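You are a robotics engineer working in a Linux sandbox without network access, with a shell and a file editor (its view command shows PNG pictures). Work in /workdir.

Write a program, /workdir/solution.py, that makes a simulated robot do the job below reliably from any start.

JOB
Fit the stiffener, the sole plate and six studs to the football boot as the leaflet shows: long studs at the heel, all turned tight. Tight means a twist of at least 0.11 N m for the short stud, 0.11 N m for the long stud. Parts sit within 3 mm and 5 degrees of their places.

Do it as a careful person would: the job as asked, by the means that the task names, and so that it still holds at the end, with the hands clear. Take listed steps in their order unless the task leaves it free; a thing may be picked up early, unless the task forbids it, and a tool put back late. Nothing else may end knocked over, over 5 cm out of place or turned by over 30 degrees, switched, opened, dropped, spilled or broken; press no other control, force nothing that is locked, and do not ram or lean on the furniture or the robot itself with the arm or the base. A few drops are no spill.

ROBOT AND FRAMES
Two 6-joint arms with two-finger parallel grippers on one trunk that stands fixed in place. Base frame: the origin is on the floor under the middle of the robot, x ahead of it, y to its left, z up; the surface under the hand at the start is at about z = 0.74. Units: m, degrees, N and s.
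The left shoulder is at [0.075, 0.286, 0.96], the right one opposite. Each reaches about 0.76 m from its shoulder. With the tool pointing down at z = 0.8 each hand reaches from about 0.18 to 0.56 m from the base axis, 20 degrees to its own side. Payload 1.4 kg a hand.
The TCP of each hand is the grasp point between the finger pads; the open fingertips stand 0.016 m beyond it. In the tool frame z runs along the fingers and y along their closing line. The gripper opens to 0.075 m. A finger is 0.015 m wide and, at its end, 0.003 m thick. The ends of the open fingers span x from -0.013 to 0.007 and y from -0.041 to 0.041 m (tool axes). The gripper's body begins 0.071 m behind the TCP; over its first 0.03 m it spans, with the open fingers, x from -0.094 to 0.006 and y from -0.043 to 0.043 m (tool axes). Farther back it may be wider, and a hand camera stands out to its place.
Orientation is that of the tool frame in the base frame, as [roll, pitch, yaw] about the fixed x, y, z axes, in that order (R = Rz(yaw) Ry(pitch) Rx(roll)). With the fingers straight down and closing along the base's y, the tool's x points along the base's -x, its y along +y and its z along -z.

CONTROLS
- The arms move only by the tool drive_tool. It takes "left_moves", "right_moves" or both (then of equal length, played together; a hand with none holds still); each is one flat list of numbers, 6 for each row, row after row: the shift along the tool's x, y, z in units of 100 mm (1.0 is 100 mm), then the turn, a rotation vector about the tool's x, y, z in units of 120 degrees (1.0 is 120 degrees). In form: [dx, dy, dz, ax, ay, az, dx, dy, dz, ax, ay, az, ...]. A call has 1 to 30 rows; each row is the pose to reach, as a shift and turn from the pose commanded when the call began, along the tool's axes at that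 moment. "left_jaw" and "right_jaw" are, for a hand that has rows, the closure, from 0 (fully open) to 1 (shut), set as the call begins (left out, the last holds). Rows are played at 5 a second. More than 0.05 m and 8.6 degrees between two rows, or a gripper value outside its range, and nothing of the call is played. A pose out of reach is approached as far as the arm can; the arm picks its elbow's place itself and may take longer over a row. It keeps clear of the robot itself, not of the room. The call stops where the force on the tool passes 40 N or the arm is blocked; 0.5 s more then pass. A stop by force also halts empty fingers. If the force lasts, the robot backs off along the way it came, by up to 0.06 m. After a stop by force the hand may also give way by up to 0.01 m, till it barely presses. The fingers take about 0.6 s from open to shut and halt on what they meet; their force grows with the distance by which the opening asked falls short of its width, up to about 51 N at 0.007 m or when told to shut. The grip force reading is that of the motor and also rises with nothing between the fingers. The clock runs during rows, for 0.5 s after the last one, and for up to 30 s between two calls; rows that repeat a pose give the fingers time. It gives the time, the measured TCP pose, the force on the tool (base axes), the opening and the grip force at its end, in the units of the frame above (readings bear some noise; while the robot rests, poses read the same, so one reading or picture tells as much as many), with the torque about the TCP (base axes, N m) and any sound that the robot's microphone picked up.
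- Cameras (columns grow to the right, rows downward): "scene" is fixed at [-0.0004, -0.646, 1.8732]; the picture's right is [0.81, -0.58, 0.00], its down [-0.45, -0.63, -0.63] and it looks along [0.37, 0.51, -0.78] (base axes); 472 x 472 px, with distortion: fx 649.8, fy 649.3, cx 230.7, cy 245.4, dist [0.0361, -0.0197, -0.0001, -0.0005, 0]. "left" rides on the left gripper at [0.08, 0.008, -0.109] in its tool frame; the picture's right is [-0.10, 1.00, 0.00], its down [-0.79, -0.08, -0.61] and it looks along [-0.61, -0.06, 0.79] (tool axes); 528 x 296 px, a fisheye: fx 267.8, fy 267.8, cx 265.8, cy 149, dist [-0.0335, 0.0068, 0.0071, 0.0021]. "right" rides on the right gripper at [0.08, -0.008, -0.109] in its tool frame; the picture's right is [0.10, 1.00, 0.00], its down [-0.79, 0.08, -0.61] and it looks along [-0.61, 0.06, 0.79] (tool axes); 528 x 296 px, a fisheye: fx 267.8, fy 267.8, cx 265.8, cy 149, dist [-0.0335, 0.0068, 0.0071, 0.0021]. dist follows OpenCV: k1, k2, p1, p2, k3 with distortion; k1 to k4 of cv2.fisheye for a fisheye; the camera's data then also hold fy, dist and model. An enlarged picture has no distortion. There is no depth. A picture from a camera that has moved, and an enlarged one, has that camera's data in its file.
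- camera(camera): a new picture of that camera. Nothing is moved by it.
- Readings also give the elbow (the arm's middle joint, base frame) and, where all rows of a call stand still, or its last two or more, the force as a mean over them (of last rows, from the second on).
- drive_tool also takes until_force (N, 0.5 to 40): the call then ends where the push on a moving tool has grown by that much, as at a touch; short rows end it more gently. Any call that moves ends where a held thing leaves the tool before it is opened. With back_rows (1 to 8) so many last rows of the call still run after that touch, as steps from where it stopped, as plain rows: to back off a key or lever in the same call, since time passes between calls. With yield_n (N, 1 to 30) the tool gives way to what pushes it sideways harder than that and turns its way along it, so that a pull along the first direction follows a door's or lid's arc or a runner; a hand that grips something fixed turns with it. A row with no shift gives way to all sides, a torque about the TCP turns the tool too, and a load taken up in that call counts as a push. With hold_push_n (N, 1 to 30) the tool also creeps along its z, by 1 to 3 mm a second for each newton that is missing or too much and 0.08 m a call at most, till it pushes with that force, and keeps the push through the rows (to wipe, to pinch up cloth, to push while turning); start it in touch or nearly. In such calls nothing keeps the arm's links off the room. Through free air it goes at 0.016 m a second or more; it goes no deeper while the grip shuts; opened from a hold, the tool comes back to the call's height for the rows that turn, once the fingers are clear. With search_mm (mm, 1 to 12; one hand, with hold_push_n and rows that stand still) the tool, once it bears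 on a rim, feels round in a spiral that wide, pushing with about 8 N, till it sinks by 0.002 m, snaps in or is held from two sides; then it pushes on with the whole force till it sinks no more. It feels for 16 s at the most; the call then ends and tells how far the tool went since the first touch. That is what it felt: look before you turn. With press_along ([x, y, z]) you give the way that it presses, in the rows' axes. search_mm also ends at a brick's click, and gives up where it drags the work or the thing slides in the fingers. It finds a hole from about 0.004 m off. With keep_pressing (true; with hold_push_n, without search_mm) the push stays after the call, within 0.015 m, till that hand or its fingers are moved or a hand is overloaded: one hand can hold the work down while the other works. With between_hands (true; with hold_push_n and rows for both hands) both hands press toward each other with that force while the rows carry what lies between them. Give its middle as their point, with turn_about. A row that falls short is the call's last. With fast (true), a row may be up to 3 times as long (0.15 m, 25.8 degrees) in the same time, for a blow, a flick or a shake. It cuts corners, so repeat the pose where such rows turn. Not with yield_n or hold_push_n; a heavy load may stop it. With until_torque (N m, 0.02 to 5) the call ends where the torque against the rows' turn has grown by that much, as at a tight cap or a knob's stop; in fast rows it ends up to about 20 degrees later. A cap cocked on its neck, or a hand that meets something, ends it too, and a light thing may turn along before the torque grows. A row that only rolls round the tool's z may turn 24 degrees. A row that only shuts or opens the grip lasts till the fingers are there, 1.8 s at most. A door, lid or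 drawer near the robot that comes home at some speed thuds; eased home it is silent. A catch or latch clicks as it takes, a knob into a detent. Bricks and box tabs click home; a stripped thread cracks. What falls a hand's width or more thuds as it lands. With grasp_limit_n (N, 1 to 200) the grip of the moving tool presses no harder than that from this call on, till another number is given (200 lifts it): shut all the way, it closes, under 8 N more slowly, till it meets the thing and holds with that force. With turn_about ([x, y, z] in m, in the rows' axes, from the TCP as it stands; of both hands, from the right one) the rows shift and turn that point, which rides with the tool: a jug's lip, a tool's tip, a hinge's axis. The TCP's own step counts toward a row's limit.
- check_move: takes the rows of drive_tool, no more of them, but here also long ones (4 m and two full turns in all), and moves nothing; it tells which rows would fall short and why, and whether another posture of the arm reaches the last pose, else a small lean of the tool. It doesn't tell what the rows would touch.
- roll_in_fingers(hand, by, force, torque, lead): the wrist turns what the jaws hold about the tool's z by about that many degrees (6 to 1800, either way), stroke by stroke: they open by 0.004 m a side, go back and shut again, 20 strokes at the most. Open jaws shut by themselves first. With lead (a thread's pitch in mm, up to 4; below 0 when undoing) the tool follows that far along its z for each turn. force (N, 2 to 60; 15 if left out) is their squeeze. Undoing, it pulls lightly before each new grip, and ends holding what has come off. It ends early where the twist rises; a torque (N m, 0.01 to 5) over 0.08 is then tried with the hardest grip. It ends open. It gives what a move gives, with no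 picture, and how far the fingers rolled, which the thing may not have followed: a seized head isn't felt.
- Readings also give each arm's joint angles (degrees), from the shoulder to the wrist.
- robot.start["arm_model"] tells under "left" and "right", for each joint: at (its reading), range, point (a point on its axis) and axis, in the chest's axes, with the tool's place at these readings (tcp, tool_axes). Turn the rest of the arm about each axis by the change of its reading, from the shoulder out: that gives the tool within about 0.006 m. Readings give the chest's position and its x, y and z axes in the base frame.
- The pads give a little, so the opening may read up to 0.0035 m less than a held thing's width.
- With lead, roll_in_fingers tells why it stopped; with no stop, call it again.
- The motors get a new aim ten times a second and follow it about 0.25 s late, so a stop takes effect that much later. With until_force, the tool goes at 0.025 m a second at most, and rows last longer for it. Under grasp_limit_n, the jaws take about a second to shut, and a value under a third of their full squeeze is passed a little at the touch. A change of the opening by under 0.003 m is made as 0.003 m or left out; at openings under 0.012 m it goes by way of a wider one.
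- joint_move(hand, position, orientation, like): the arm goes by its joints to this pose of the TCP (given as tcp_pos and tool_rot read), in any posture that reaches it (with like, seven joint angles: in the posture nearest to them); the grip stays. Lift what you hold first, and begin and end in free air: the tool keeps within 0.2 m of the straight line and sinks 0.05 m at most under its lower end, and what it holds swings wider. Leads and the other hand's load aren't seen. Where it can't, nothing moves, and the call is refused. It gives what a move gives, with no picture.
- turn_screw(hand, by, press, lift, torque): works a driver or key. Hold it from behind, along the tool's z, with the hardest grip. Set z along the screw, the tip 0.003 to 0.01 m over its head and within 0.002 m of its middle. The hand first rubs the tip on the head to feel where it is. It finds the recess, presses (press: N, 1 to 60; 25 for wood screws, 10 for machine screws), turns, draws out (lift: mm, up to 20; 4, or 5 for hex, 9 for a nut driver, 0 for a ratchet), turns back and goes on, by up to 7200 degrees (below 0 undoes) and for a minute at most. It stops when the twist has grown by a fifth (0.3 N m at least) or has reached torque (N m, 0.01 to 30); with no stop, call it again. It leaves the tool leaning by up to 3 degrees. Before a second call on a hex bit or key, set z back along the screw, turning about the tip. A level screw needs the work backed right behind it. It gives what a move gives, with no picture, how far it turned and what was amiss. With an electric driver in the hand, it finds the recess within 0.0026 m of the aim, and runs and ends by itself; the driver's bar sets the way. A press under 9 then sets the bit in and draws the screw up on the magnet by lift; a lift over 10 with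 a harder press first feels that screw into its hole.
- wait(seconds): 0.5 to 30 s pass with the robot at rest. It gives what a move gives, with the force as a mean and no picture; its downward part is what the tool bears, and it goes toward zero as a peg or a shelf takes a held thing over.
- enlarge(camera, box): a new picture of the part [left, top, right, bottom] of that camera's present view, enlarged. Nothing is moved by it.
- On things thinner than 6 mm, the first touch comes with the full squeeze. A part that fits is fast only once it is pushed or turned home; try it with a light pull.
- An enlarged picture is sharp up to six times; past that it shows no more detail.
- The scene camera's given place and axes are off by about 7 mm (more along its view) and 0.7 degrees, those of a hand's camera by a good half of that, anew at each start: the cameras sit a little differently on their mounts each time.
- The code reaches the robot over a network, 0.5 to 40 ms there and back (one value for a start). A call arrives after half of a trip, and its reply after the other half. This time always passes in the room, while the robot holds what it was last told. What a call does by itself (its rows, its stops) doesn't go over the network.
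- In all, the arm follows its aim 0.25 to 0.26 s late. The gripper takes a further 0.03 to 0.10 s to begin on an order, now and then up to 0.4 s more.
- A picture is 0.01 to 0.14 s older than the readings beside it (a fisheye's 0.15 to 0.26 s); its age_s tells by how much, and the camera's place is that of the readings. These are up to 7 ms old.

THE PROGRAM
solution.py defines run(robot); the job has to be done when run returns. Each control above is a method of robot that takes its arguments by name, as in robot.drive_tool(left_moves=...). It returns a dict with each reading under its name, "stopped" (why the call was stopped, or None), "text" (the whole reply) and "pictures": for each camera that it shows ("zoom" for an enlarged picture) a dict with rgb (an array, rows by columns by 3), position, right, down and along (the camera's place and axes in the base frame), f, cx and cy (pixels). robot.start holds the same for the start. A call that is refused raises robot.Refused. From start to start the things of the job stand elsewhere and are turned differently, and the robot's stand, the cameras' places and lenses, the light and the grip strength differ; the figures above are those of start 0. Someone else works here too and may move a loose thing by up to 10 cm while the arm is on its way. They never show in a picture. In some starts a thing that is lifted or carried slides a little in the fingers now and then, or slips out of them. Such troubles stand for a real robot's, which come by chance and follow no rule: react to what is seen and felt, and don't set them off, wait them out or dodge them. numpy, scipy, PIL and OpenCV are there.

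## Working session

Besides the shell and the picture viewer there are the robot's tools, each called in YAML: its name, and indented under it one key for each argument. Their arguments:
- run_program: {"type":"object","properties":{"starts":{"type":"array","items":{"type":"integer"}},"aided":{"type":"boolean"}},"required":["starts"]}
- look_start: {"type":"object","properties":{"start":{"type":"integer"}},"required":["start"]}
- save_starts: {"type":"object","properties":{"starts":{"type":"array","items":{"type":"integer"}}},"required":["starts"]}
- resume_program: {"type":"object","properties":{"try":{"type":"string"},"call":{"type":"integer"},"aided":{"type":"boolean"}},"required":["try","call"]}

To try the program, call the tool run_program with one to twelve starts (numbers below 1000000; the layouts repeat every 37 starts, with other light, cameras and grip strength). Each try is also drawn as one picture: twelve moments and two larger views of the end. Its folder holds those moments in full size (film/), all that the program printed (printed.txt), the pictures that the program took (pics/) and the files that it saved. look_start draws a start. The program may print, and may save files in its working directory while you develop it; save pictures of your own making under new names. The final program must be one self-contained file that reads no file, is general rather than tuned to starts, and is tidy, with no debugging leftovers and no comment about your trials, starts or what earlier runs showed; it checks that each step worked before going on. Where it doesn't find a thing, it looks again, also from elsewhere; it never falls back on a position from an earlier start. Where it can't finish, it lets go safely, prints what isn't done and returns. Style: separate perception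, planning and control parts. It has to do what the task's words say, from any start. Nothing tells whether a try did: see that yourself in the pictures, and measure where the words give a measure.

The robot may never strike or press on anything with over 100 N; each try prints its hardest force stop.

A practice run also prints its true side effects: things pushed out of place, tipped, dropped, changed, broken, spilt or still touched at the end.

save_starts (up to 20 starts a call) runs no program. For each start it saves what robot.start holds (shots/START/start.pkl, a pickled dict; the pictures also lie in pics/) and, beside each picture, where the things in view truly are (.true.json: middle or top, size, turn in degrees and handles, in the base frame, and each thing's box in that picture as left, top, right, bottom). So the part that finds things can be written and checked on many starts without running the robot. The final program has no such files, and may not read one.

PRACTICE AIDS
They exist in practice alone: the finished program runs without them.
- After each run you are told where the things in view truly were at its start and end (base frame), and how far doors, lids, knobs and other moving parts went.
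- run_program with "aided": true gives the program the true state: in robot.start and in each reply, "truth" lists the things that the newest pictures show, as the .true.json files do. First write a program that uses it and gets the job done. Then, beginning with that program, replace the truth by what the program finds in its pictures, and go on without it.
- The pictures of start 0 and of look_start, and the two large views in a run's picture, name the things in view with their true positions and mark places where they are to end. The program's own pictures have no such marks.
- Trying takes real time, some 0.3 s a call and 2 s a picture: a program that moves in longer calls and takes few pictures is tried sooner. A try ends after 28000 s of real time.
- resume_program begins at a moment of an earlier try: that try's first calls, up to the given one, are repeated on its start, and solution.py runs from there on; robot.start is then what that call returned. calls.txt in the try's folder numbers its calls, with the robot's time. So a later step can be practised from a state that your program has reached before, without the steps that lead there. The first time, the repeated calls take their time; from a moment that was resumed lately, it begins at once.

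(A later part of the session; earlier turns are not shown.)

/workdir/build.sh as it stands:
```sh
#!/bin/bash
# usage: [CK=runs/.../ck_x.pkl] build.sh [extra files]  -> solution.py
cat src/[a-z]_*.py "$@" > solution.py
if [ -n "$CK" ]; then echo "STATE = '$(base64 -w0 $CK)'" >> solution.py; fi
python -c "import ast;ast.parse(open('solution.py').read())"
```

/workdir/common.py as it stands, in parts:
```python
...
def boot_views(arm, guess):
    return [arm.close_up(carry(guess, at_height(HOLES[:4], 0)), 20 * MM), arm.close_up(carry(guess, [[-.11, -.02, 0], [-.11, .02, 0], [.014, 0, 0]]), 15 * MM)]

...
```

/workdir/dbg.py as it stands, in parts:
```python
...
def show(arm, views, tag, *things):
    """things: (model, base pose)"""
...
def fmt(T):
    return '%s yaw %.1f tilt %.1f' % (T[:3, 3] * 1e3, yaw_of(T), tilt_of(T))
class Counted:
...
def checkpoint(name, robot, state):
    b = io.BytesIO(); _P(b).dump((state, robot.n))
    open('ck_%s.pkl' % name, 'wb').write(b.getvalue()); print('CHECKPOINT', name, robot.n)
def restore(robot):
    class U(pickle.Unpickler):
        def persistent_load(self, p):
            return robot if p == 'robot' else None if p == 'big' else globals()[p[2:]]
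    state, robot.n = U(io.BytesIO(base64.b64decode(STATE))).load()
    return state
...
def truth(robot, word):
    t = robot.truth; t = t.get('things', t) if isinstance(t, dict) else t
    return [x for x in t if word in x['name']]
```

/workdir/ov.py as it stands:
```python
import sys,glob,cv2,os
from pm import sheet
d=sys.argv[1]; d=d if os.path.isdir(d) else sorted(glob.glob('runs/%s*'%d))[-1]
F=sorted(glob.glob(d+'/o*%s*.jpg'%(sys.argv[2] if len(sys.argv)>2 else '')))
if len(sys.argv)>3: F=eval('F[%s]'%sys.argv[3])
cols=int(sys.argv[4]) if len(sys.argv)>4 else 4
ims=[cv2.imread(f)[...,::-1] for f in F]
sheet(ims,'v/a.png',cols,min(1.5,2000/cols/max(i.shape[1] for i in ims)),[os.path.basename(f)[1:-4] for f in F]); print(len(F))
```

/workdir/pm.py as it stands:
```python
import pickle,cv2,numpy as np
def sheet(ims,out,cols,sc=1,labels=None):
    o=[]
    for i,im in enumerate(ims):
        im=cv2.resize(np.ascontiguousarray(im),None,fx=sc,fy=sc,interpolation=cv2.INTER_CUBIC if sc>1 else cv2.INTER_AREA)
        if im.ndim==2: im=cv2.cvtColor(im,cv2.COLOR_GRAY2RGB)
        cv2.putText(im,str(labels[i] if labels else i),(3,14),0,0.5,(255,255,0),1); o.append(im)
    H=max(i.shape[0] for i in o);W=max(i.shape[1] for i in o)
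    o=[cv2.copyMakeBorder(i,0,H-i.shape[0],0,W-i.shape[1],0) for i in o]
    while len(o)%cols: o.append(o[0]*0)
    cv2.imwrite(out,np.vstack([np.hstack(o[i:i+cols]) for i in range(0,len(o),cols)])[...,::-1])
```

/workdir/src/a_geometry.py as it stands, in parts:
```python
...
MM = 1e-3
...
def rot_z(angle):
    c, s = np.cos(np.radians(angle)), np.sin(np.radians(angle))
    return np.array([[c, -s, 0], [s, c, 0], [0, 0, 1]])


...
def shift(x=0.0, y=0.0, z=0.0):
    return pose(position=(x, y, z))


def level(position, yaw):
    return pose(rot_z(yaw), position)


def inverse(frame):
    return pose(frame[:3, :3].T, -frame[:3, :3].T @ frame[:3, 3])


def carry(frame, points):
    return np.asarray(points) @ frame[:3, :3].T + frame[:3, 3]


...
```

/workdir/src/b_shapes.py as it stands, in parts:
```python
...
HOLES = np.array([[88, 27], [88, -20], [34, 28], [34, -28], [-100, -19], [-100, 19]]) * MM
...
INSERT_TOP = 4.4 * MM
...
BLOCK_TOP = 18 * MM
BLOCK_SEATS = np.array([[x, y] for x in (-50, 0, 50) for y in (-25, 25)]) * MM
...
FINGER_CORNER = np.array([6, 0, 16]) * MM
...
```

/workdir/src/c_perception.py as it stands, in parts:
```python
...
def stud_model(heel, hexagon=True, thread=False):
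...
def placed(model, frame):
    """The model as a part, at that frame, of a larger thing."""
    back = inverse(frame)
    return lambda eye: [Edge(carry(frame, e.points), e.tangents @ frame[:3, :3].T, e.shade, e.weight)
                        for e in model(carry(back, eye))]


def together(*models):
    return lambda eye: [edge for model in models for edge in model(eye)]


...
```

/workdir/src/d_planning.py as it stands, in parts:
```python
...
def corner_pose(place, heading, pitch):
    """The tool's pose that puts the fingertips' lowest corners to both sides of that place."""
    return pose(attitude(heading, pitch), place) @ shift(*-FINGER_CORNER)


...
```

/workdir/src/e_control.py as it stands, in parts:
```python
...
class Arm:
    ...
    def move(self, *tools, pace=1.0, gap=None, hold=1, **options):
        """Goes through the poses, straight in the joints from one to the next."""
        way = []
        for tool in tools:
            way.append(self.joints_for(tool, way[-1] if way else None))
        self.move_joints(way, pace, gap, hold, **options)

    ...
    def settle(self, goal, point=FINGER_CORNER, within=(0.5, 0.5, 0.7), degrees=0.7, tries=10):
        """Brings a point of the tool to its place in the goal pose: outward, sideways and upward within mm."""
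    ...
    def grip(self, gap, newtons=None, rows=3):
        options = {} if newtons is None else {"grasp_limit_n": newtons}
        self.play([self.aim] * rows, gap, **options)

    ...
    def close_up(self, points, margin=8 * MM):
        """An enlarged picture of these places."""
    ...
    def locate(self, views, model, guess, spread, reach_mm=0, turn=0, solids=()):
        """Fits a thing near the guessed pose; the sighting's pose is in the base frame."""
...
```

run_program:
  starts: [1]
  aided: true

```text
start 1: the program ran to its end; ended at 69 s after 84 calls; force stops 0; side effects: none; picture: runs/015_start1/film.png
truly, at the start (base frame, m): stiffener middle [0.495, 0.224, 0.746], turned -111.0 degrees; sole plate middle [0.362, 0.278, 0.746], turned -75.0 degrees; short stud middle [0.51, -0.268, 0.763], turned -97.0 degrees; short stud middle [0.499, -0.367, 0.763], turned -97.0 degrees; short stud middle [0.56, -0.274, 0.763], turned -97.0 degrees; short stud middle [0.554, -0.323, 0.763], turned -97.0 degrees; long stud middle [0.505, -0.317, 0.765], turned -97.0 degrees; long stud middle [0.548, -0.373, 0.765], turned -97.0 degrees
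truly, at the end (base frame, m): stiffener middle [0.495, 0.224, 0.746], turned -111.0 degrees; sole plate middle [0.362, 0.278, 0.746], turned -75.0 degrees; short stud middle [0.51, -0.268, 0.763], turned -97.0 degrees; short stud middle [0.499, -0.367, 0.763], turned -97.0 degrees; short stud middle [0.56, -0.274, 0.763], turned -97.0 degrees; short stud middle [0.554, -0.323, 0.763], turned -97.0 degrees; long stud middle [0.505, -0.317, 0.765], turned -97.0 degrees; long stud middle [0.548, -0.373, 0.765], turned -97.0 degrees; stud block middle [0.529, -0.32, 0.749], turned -97.0 degrees; leaflet middle [0.81, -0.075, 0.873], turned -101.0 degrees; shoe last middle [0.809, -0.481, 0.788], turned -86.0 degrees
540.28   7.82 861.28] yaw -89.3 tilt 0.2 0.98 312 [24.81 29.33 87.77 25.07 -2.29 -0.8 ] [-1. -1.  1. -1. -1.  1.]
boot [541.87   8.96 861.1 ] yaw -89.4 tilt 0.1 0.85 234 [38.31 37.06 78.9  17.58 -2.8  -1.3 ] [ 1.  1. -1. -1. -1. -1.]
boot [540.72   8.71 861.04] yaw -89.2 tilt 0.3 0.98 290 [ 31.3   33.11  68.13  56.73   6.6  -20.9 ] [-1. -1. -1.  1.  1. -1.]
boot [541.82   9.96 862.01] yaw -89.1 tilt 0.1 0.92 248 [ 32.08  31.57  85.3   29.81 -16.81  17.6 ] [ 1. -1.  1. -1. -1.  1.]
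    [ -0.16   0.62  -1.63  -2.01   2.48   1.02  -0.     0.05   0.03   0.11   0.25   0.     0.17   0.04   0.01   0.15   0.29   0.17   0.88  -3.16   0.69   0.49  -0.14  -0.1  -15.09  14.34  -1.51  -0.42]
[[ 0.71  0.54 -3.94 -0.62 -0.81 -3.23]
 [ 0.26  0.1   0.4  -1.11 -0.89 -0.95]
 [ 0.25  0.32  0.91  0.02 -0.41 -3.26]
 [-0.36 -0.59  0.37  1.37  0.09  1.4 ]
 [-0.35  0.26  0.48  0.43  0.21  0.71]
 [-0.83 -0.9   0.28  0.32 -0.89  1.89]
 [-0.1   0.28  0.62 -0.62  1.58  0.39]
 [ 0.45 -0.1  -1.37 -0.51  1.05 -0.01]]
CHECKPOINT cal 60
block [ 544.58 -315.67  736.22] yaw -96.0 tilt 0.5 0.7386018237082067 243 [-2.12 31.9  89.82 35.02 -0.91 -3.1 ]
0 [-1.46 -0.3   0.88] 0.72 32.5 [-2.1  -0.65  1.96] 55.5 0.76
1 [-1.24 -0.08 -0.17] 0.78 22.5 [-1.68 -0.25  0.35] 49.7 0.73
2 [-0.87  0.03 -0.45] 0.75 27.5 [-1.5  -0.03  0.65] 51.5 0.79
3 [-1.18 -0.03 -0.39] 0.76 25.0 [-1.69 -0.04  0.22] 50.1 0.76
4 [-1.1   0.02  0.3 ] 0.63 27.5 [-1.57  0.18  1.2 ] 53.4 0.71
5 [-0.54 -0.1  -0.99] 0.89 30.0 [-1.55  0.18  0.27] 55.4 0.92
block [ 546.5  -313.5   737.28] yaw -96.0 tilt 0.4 0.8386075949367089 265 [ -6.69  28.29 112.08   5.19  14.3  -22.4 ]
0 [-2.42 -0.58 -0.26] 0.94 32.5 [-2.62 -0.79 -0.07] 56.0 0.95
1 [-2.17 -0.18 -1.54] 0.98 32.5 [-2.82 -0.6  -1.12] 57.3 0.97
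2 [-2.24  0.11 -1.07] 0.89 30.0 [-3.41 -0.54  0.04] 54.7 0.9
3 [-2.6  -0.11 -1.56] 0.92 25.0 [-3.39 -0.4  -1.03] 50.3 0.89
4 [-3.    0.06 -0.66] 0.83 25.0 [-3.29  0.03 -0.37] 51.1 0.85
5 [-2.22  0.01 -1.87] 0.98 25.0 [-2.57 -0.01 -1.63] 51.2 0.97
block [ 545.77 -313.35  736.72] yaw -95.9 tilt 0.1 0.7834394904458599 246 [  1.44  27.62 120.14  -3.58   9.01 -15.8 ]
0 [-1.67  0.07 -0.02] 0.93 30.0 [-2.57 -0.31  0.53] 53.9 0.95
1 [-1.47  0.49 -0.68] 0.94 25.0 [-2.1   0.31 -0.4 ] 50.1 0.97
2 [-1.27  0.54 -0.45] 0.92 27.5 [-1.81  0.5  -0.12] 52.4 0.95
3 [-1.34  0.66 -0.76] 0.77 27.5 [-1.69  0.65 -0.6 ] 52.5 0.84
4 [-1.57  0.71 -0.13] 1.0 32.5 [-1.87  0.79  0.08] 56.3 1.0
5 [-0.42  0.52 -1.07] 0.98 35.0 [-0.74  0.6  -0.92] 56.6 0.97
CHECKPOINT block 84
```

```bash
cd /workdir; python ov.py 015 "" 39: 4 ; ls runs/015_start1 | tail -30 | tr '\n' ' '
```

```text
14
o027_boot.jpg o028_boot.jpg o029_boot.jpg o030_boot.jpg o031_boot.jpg o032_boot.jpg o033_block.jpg o034_stud.jpg o035_stud.jpg o036_stud.jpg o037_stud.jpg o038_stud.jpg o039_stud.jpg o040_block.jpg o041_stud.jpg o042_stud.jpg o043_stud.jpg o044_stud.jpg o045_stud.jpg o046_stud.jpg o047_block.jpg o048_stud.jpg o049_stud.jpg o050_stud.jpg o051_stud.jpg o052_stud.jpg o053_stud.jpg pics printed.txt solution.py 
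```

View /workdir/v/a.png

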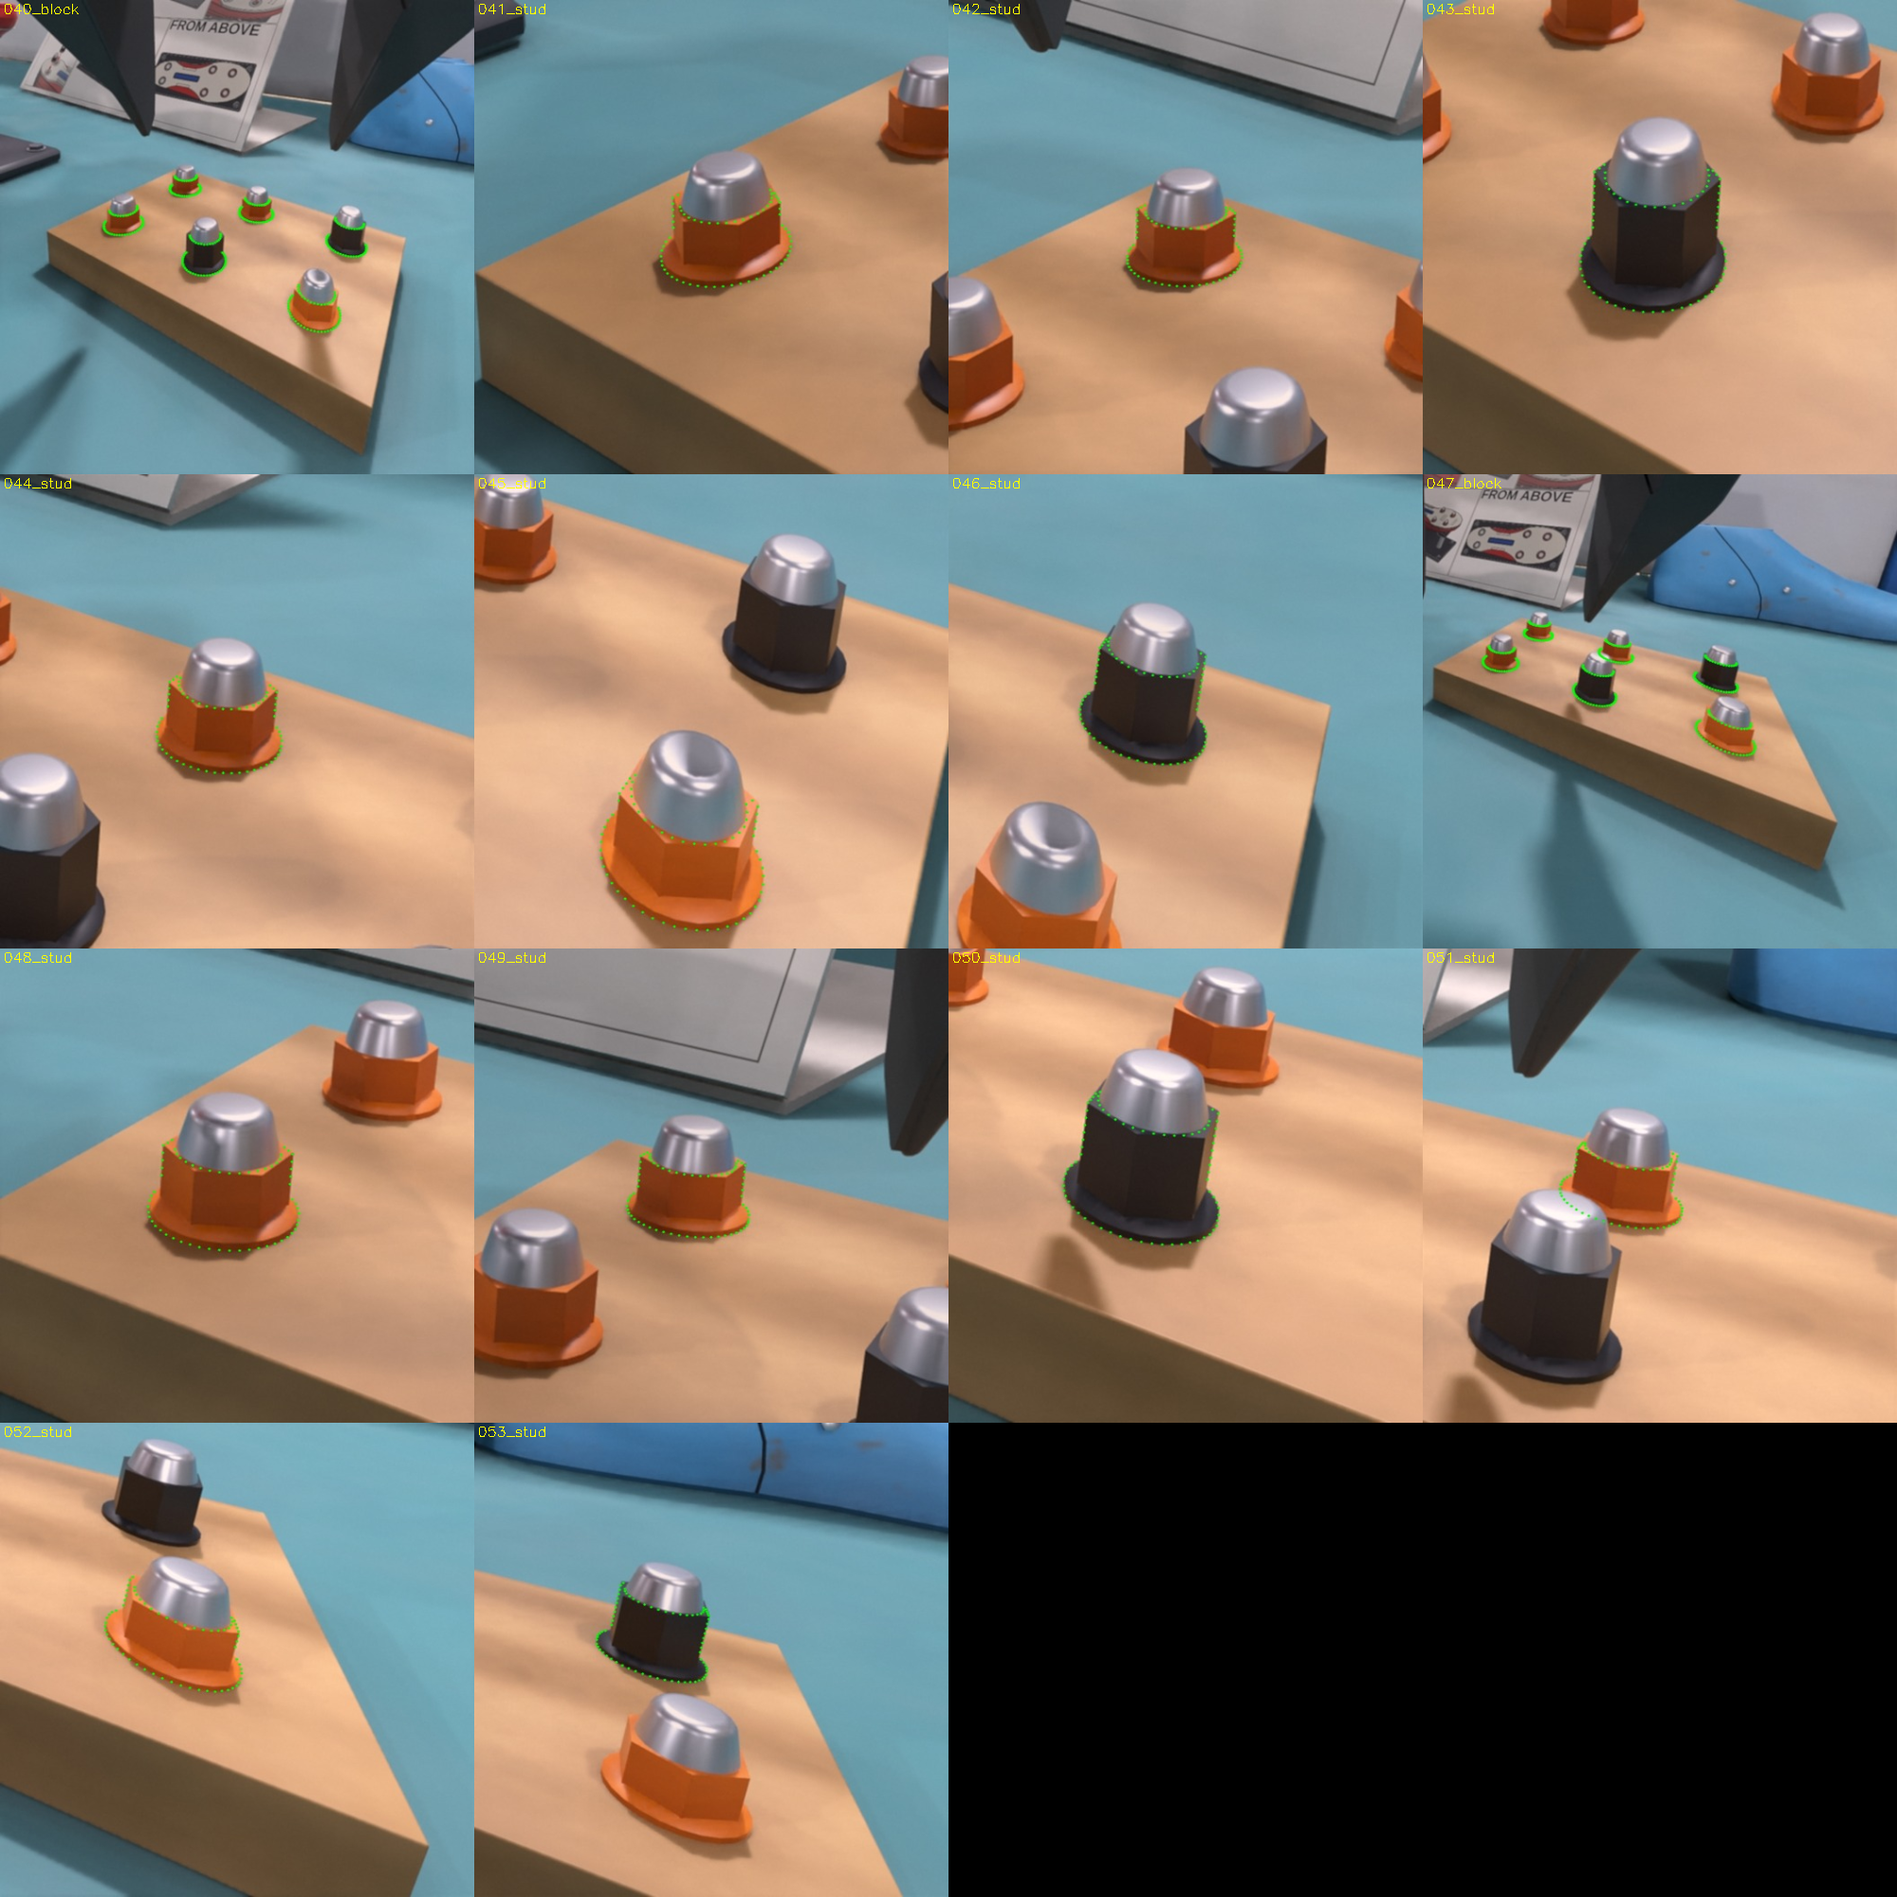

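```bash
cd /workdir; cat >> common.py <<'E'

def corner(a): return carry(a.tool, FINGER_CORNER)
def heading_of(T): return np.degrees(np.arctan2(-T[0, 1], T[1, 1]))
def approach(a, goal, above=.008, **k):
    a.move(shift(z=above) @ goal); t = a.reply['t']; m = (corner(a) - carry(goal, FINGER_CORNER)) * 1e3
    ok = a.settle(goal, **k)
    print('  approach', ok, m, (corner(a) - carry(goal, FINGER_CORNER)) * 1e3, round(a.reply['t'] - t, 1))
def tr(robot, word):
    return [(x['centre'], x['yaw'], x['tilt']) for x in truth(robot, word)]
E
cat > exp3.py <<'E'

def run(robot):
    robot = Counted(robot); arms = restore(robot); a, l = arms['right'], arms['left']
    block = level(np.array([545.77, -313.35, 736.72]) * MM, -95.9)
    heel = [False, False, True, False, False, True]
    model = together(*[placed(stud_model(h, False), shift(*s, BLOCK_TOP)) for s, h in zip(BLOCK_SEATS, heel)])
    seat = carry(block, [*BLOCK_SEATS[0], BLOCK_TOP])
    a.move(corner_pose(seat + [0, 0, .035], -7, 40), gap=.032)
    views = [a.close_up([carry(block, [*s, BLOCK_TOP]) for s in BLOCK_SEATS], 15 * MM), a.close_up([seat + [0, 0, .006]], 14 * MM)]
    s = a.locate(views, model, block, (5, 5, 5, .5, .5, 2), 6, 1); block = s.pose
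    print('block', fmt(block), s.support); show(a, views, 'block', (model, block))
    stud = block @ level([*BLOCK_SEATS[0], BLOCK_TOP], 30)
    approach(a, corner_pose(stud[:3, 3] + [0, 0, .003], -7, 40))
    views = [a.close_up([stud[:3, 3] + [0, 0, .006]], 14 * MM)]
    s = a.locate(views, stud_model(False), stud, (2, 2, 2, .3, .3, 5))
    print('before', fmt(s.pose), s.support, 'corner', corner(a) * 1e3, a.gap); show(a, views, 'pre', (stud_model(False), s.pose))
    a.grip(0, 30, rows=6); print('gap', a.gap, a.reply['right_grip_force'], corner(a) * 1e3, a.reply['text'][-200:])
    views = [a.close_up([stud[:3, 3] + [0, 0, .006]], 14 * MM)]
    s = a.locate(views, stud_model(False), s.pose, (2, 2, 2, 2, 2, 5))
    held = inverse(a.tool) @ s.pose
    print('gripped', fmt(s.pose), s.support, held[:3, 3] * 1e3); show(a, views, 'grip', (stud_model(False), s.pose))
    a.move(shift(z=.012) @ a.tool, shift(z=.04) @ a.tool, pace=.3)
    def look(tag):
        views = [a.close_up([carry(a.tool @ held, [0, 0, .004])], 14 * MM)]
        s = a.locate(views, stud_model(False, thread=True), a.tool @ held, (2, 2, 2, 3, 3, 5))
        print(tag, fmt(s.pose), round(s.support, 2), (inverse(a.tool) @ s.pose)[:3, 3] * 1e3, a.gap); show(a, views, tag, (stud_model(False), s.pose))
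        return inverse(a.tool) @ s.pose
    held = look('lifted'); print(tr(robot, 'stud'))
    boot = a.calibration.boot(); hole = carry(boot, [*HOLES[1], INSERT_TOP])
    a.move(shift(z=.13) @ a.tool, corner_pose(hole + [0, 0, .06], 30, 40), corner_pose(hole + [0, 0, .025], 30, 40))
    held = look('over')
    lb = l.calibration.boot()
    l.move(corner_pose(carry(lb, [-.04, -.07, .07]), -55, 50), corner_pose(carry(lb, [-.03, -.07, .012]), -55, 50))
    views = [l.close_up([carry(lb, [*HOLES[1], .015])], 20 * MM)]; show(l, views, 'side', (boot_model, lb))
    views = boot_views(a, boot); s = a.locate(views, boot_model, boot, (4, 4, 4, 1, 1, 1), 4)
    print('boot', fmt(s.pose), s.support); show(a, views, 'boot', (boot_model, s.pose))
    a.held = held
    checkpoint('over', robot, arms)
E
CK=runs/015_start1/ck_block.pkl ./build.sh dbg.py common.py exp3.py
```

```text
(no output)
```

resume_program:
  try: "runs/015_start1"
  call: 84
  aided: true

```text
start 1: the program ran to its end; ended at 90 s after 22 calls; force stops 0; side effects: boot stud0 is still touched; picture: runs/016_start1/film.png
truly, at the start (base frame, m): stiffener middle [0.495, 0.224, 0.746], turned -111.0 degrees; sole plate middle [0.362, 0.278, 0.746], turned -75.0 degrees; short stud middle [0.51, -0.268, 0.763], turned -97.0 degrees; short stud middle [0.499, -0.367, 0.763], turned -97.0 degrees; short stud middle [0.56, -0.274, 0.763], turned -97.0 degrees; short stud middle [0.554, -0.323, 0.763], turned -97.0 degrees; long stud middle [0.505, -0.317, 0.765], turned -97.0 degrees; long stud middle [0.548, -0.373, 0.765], turned -97.0 degrees
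truly, at the end (base frame, m): stiffener middle [0.495, 0.224, 0.746], turned -111.0 degrees; sole plate middle [0.362, 0.278, 0.746], turned -75.0 degrees; short stud middle [0.509, -0.089, 0.889], turned -61.0 degrees; short stud middle [0.499, -0.367, 0.763], turned -96.0 degrees; short stud middle [0.56, -0.273, 0.763], turned -96.0 degrees; short stud middle [0.554, -0.323, 0.763], turned -96.0 degrees; long stud middle [0.504, -0.317, 0.765], turned -96.0 degrees; long stud middle [0.548, -0.373, 0.765], turned -96.0 degrees; stud block middle [0.529, -0.32, 0.749], turned -96.0 degrees; leaflet middle [0.81, -0.075, 0.873], turned -101.0 degrees
block [ 544.49 -313.87  736.38] yaw -97.0 tilt 0.4 0.8530120481927711
  approach True [-3.67 -1.85  5.41] [0.15 0.02 0.32] 6.7
before [ 523.94 -260.66  753.72] yaw -66.6 tilt 0.3 0.9264705882352942 corner [ 526.03 -261.13  757.69] 0.0317
gap 0.0132 26.5 [ 526.06 -261.13  757.8 ] _elbow: [0.2289, -0.2779, 1.177]
right joints allow a turn about the tool's z of: [110.0, -130.0]
chest position: [0.0001, -0.0, 0.9598]
chest axes: [[1.0, 0.0, 0.0], [0.0, 1.0, 0.0], [0.0, 0.0, 1.0]]
gripped [ 523.47 -261.06  753.97] yaw -65.8 tilt 0.4 0.9516129032258065 [10.44 -0.27 17.26]
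lifted [ 526.01 -261.85  796.31] yaw -66.4 tilt 0.2 0.95 [10.73 -0.26 16.6 ] 0.0132
[([0.512, -0.271, 0.804], -98.0, 0), ([0.499, -0.367, 0.763], -96.0, 0), ([0.56, -0.273, 0.763], -96.0, 0), ([0.554, -0.323, 0.763], -96.0, 0), ([0.504, -0.317, 0.765], -96.0, 0), ([0.548, -0.373, 0.765], -96.0, 0), ([0.529, -0.32, 0.749], -96.0, 0)]
over [519.61 -85.26 881.01] yaw -31.0 tilt 1.1 0.33 [11.1  -0.38 15.68] 0.0132
boot [543.1    5.43 859.71] yaw -89.8 tilt 0.5 0.9073482428115016
CHECKPOINT over 106
```

```bash
cd /workdir; python ov.py 016 "" : 3
```

```text
9
```

View /workdir/v/a.png

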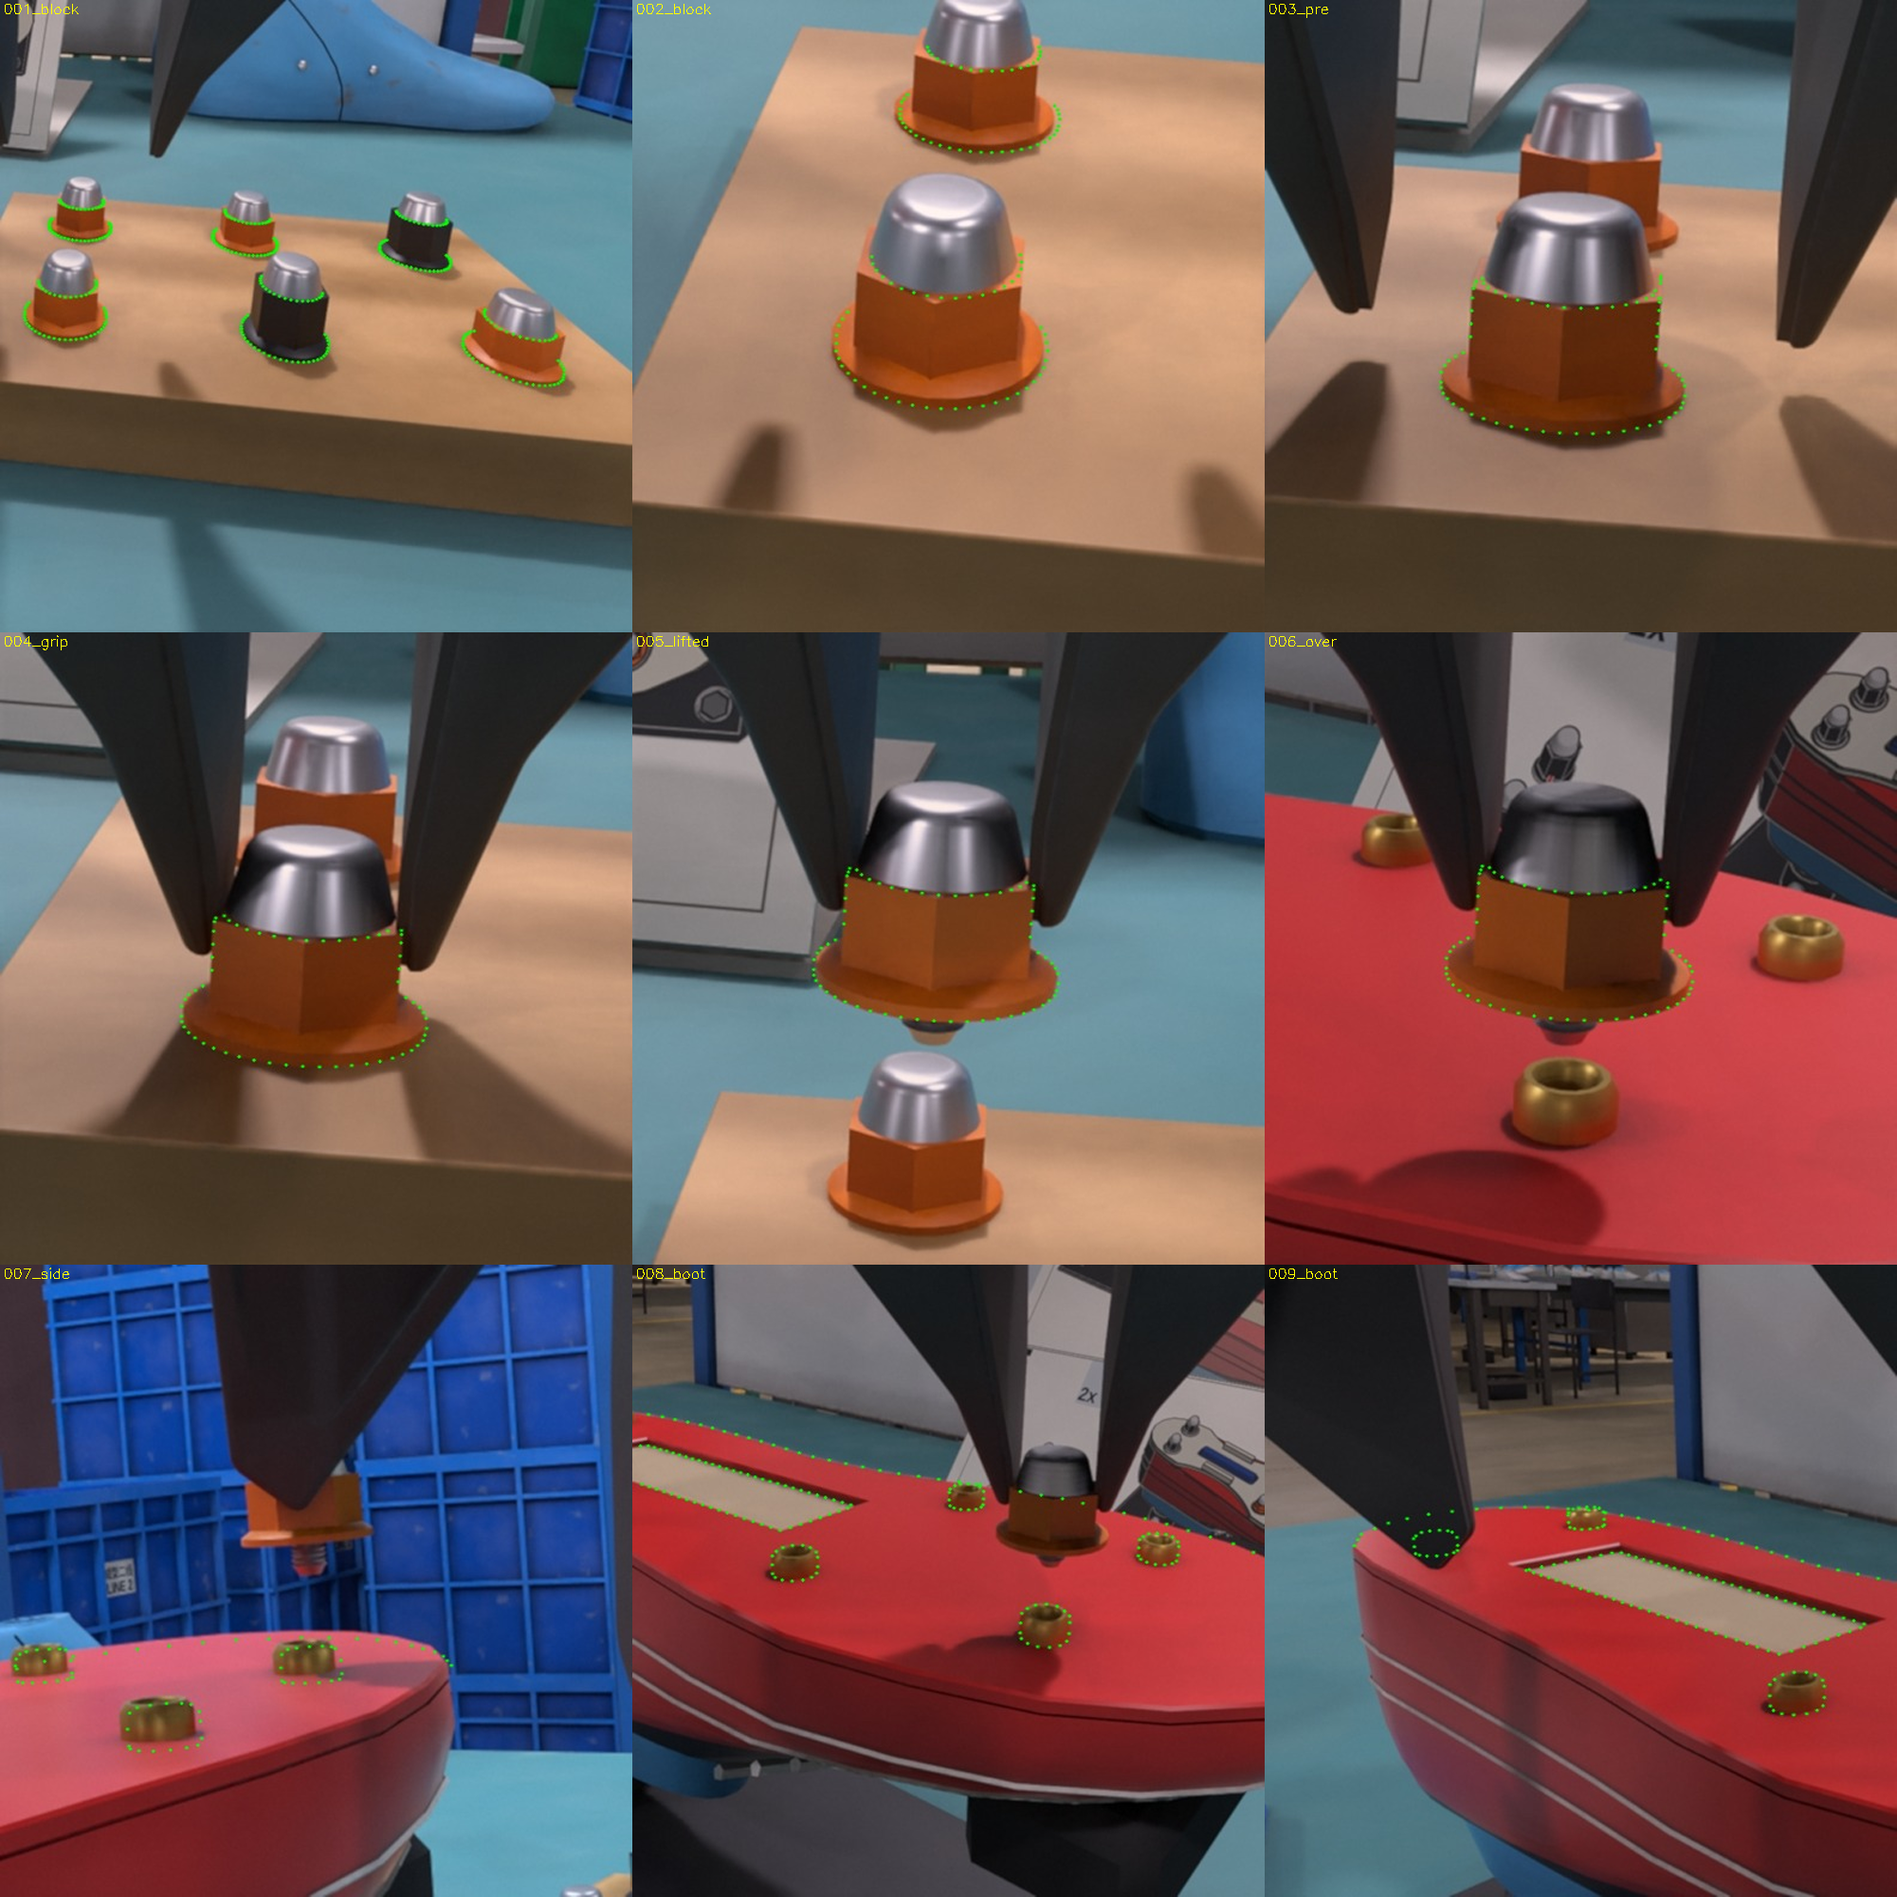

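```bash
cd /workdir; cat > exp4.py <<'E'

def run(robot):
    robot = Counted(robot); arms = restore(robot); a, l = arms['right'], arms['left']
    boot = level(np.array([543.1, 5.43, 859.71]) * MM, -89.8); lb = l.calibration.boot()
    hole = carry(boot, [*HOLES[1], INSERT_TOP])
    def side(tag):
        show(l, [l.close_up([carry(lb, [*HOLES[1], .010])], 14 * MM)], tag)
        print(tag, 'corner-hole', (corner(a) - hole) * 1e3, 'hd %.1f' % heading_of(a.tool), 'gap', a.gap, 'F', a.force, 'M', a.moment, tr(robot, 'short stud')[:1], a.aim - a.q)
    def at(z, hd): return corner_pose(hole + rot_z(hd) @ [.001, 0, 0] + [0, 0, z], hd, 40)
    side('a')
    a.settle(at(.013, 30)); side('b')
    for z in (.007, 0.0, -.008, -.016):
        a.move(at(z, 30), pace=.3); side('z%d' % (z * 1e3))
    checkpoint('in', robot, arms)
    for hd in (10, -10, -30):
        a.move(*[at(-.016, h) for h in (hd + 15, hd + 10, hd + 5, hd)], pace=.7); side('t%d' % hd)
    a.move(at(.002, -30)); side('relax')
    a.grip(.03); side('open')
    checkpoint('open', robot, arms)
E
CK=runs/016_start1/ck_over.pkl ./build.sh dbg.py common.py exp4.py
```

```text
(no output)
```

resume_program:
  try: "runs/016_start1"
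  call: 106
  aided: true

```text
start 1: the program ran to its end; ended at 107 s after 26 calls; force stops 0; side effects: boot stud0 is still touched; picture: runs/017_start1/film.png
truly, at the start (base frame, m): stiffener middle [0.495, 0.224, 0.746], turned -111.0 degrees; sole plate middle [0.362, 0.278, 0.746], turned -75.0 degrees; short stud middle [0.51, -0.268, 0.763], turned -97.0 degrees; short stud middle [0.499, -0.367, 0.763], turned -97.0 degrees; short stud middle [0.56, -0.274, 0.763], turned -97.0 degrees; short stud middle [0.554, -0.323, 0.763], turned -97.0 degrees; long stud middle [0.505, -0.317, 0.765], turned -97.0 degrees; long stud middle [0.548, -0.373, 0.765], turned -97.0 degrees
truly, at the end (base frame, m): stiffener middle [0.495, 0.224, 0.746], turned -111.0 degrees; sole plate middle [0.362, 0.278, 0.746], turned -75.0 degrees; short stud middle [0.521, -0.092, 0.874], turned -121.0 degrees; short stud middle [0.499, -0.367, 0.763], turned -96.0 degrees; short stud middle [0.56, -0.273, 0.763], turned -96.0 degrees; short stud middle [0.554, -0.323, 0.763], turned -96.0 degrees; long stud middle [0.504, -0.317, 0.765], turned -96.0 degrees; long stud middle [0.548, -0.373, 0.765], turned -96.0 degrees; stud block middle [0.529, -0.32, 0.749], turned -96.0 degrees; leaflet middle [0.81, -0.075, 0.873], turned -101.0 degrees
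a corner-hole [-0.29 -0.35 19.88] hd 27.9 gap 0.0132 F [-0.2  0.2  0.9] M [0.05 0.11 0.01] [([0.509, -0.089, 0.889], -61.0, 1)] [-0.45  0.41  0.4  -1.35 -0.19 -0.38]
b corner-hole [ 1.27  0.79 12.67] hd 30.0 gap 0.0134 F [-1.2  0.4 -1.6] M [ 0.01 -0.04 -0.03] [([0.508, -0.091, 0.879], -58.0, 4)] [-0.05 -0.28 -0.23 -0.05  0.05  0.08]
z7 corner-hole [ 3.13  1.63 11.61] hd 30.0 gap 0.0134 F [-1.7  1.4  3.1] M [-0.07  0.08  0.1 ] [([0.512, -0.091, 0.879], -59.0, 4)] [-0.36  1.19  1.05 -1.29 -0.88  0.84]
z0 corner-hole [ 3.55  1.81 10.88] hd 30.0 gap 0.0134 F [-0.7  0.8  9.2] M [-0.02  0.2   0.07] [([0.513, -0.091, 0.879], -59.0, 4)] [-0.18  1.85  1.51 -2.06 -0.6   0.23]
z-8 corner-hole [ 4.    2.02 10.61] hd 30.0 gap 0.0134 F [-2.4 -0.8 12.1] M [-0.06  0.15  0.  ] [([0.513, -0.091, 0.879], -59.0, 4)] [-0.17  2.73  1.73 -2.65 -0.61  0.23]
z-16 corner-hole [9.37 4.44 6.04] hd 30.0 gap 0.0132 F [-2.3 -0.5  8.1] M [-0.07  0.1   0.  ] [([0.518, -0.089, 0.875], -60.0, 11)] [-0.18  2.85  1.3  -0.69 -0.5   0.23]
CHECKPOINT in 122
t10 corner-hole [12.26  4.53  6.69] hd 10.2 gap 0.0132 F [-7.1 -4.7  4.4] M [ 0.06 -0.02  0.09] [([0.52, -0.089, 0.875], -79.0, 11)] [ 0.27  2.58 -0.18  1.92 -0.71  1.16]
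t-10 corner-hole [13.78  3.59  6.3 ] hd -10.3 gap 0.0132 F [-6.2 -3.6  3.4] M [ 0.07 -0.03  0.06] [([0.521, -0.089, 0.875], -100.0, 11)] [ 0.24  2.58 -0.49  2.71  0.04  1.14]
t-30 corner-hole [13.84  2.43  5.22] hd -30.4 gap 0.0132 F [-5.2 -5.8  3. ] M [0.09 0.   0.08] [([0.522, -0.089, 0.875], -120.0, 12)] [ 0.32  2.58 -0.51  2.8   0.38  1.07]
relax corner-hole [10.22  1.31  7.  ] hd -30.7 gap 0.0132 F [-4.3 -5.2 -1.5] M [-0.08 -0.11  0.02] [([0.518, -0.089, 0.876], -120.0, 13)] [ 0.21  1.11 -1.06  3.38  1.57  0.12]
open corner-hole [ 0.39 -1.8   3.79] hd -30.4 gap 0.0302 F [-5.3 -5.3 -1.1] M [-0.03 -0.06 -0.03] [([0.521, -0.092, 0.874], -121.0, 33)] [ 0.25  0.88 -0.43  0.23  0.68  0.12]
CHECKPOINT open 132
```

```bash
cd /workdir; python ov.py 017 "" : 4
```

```text
11
```

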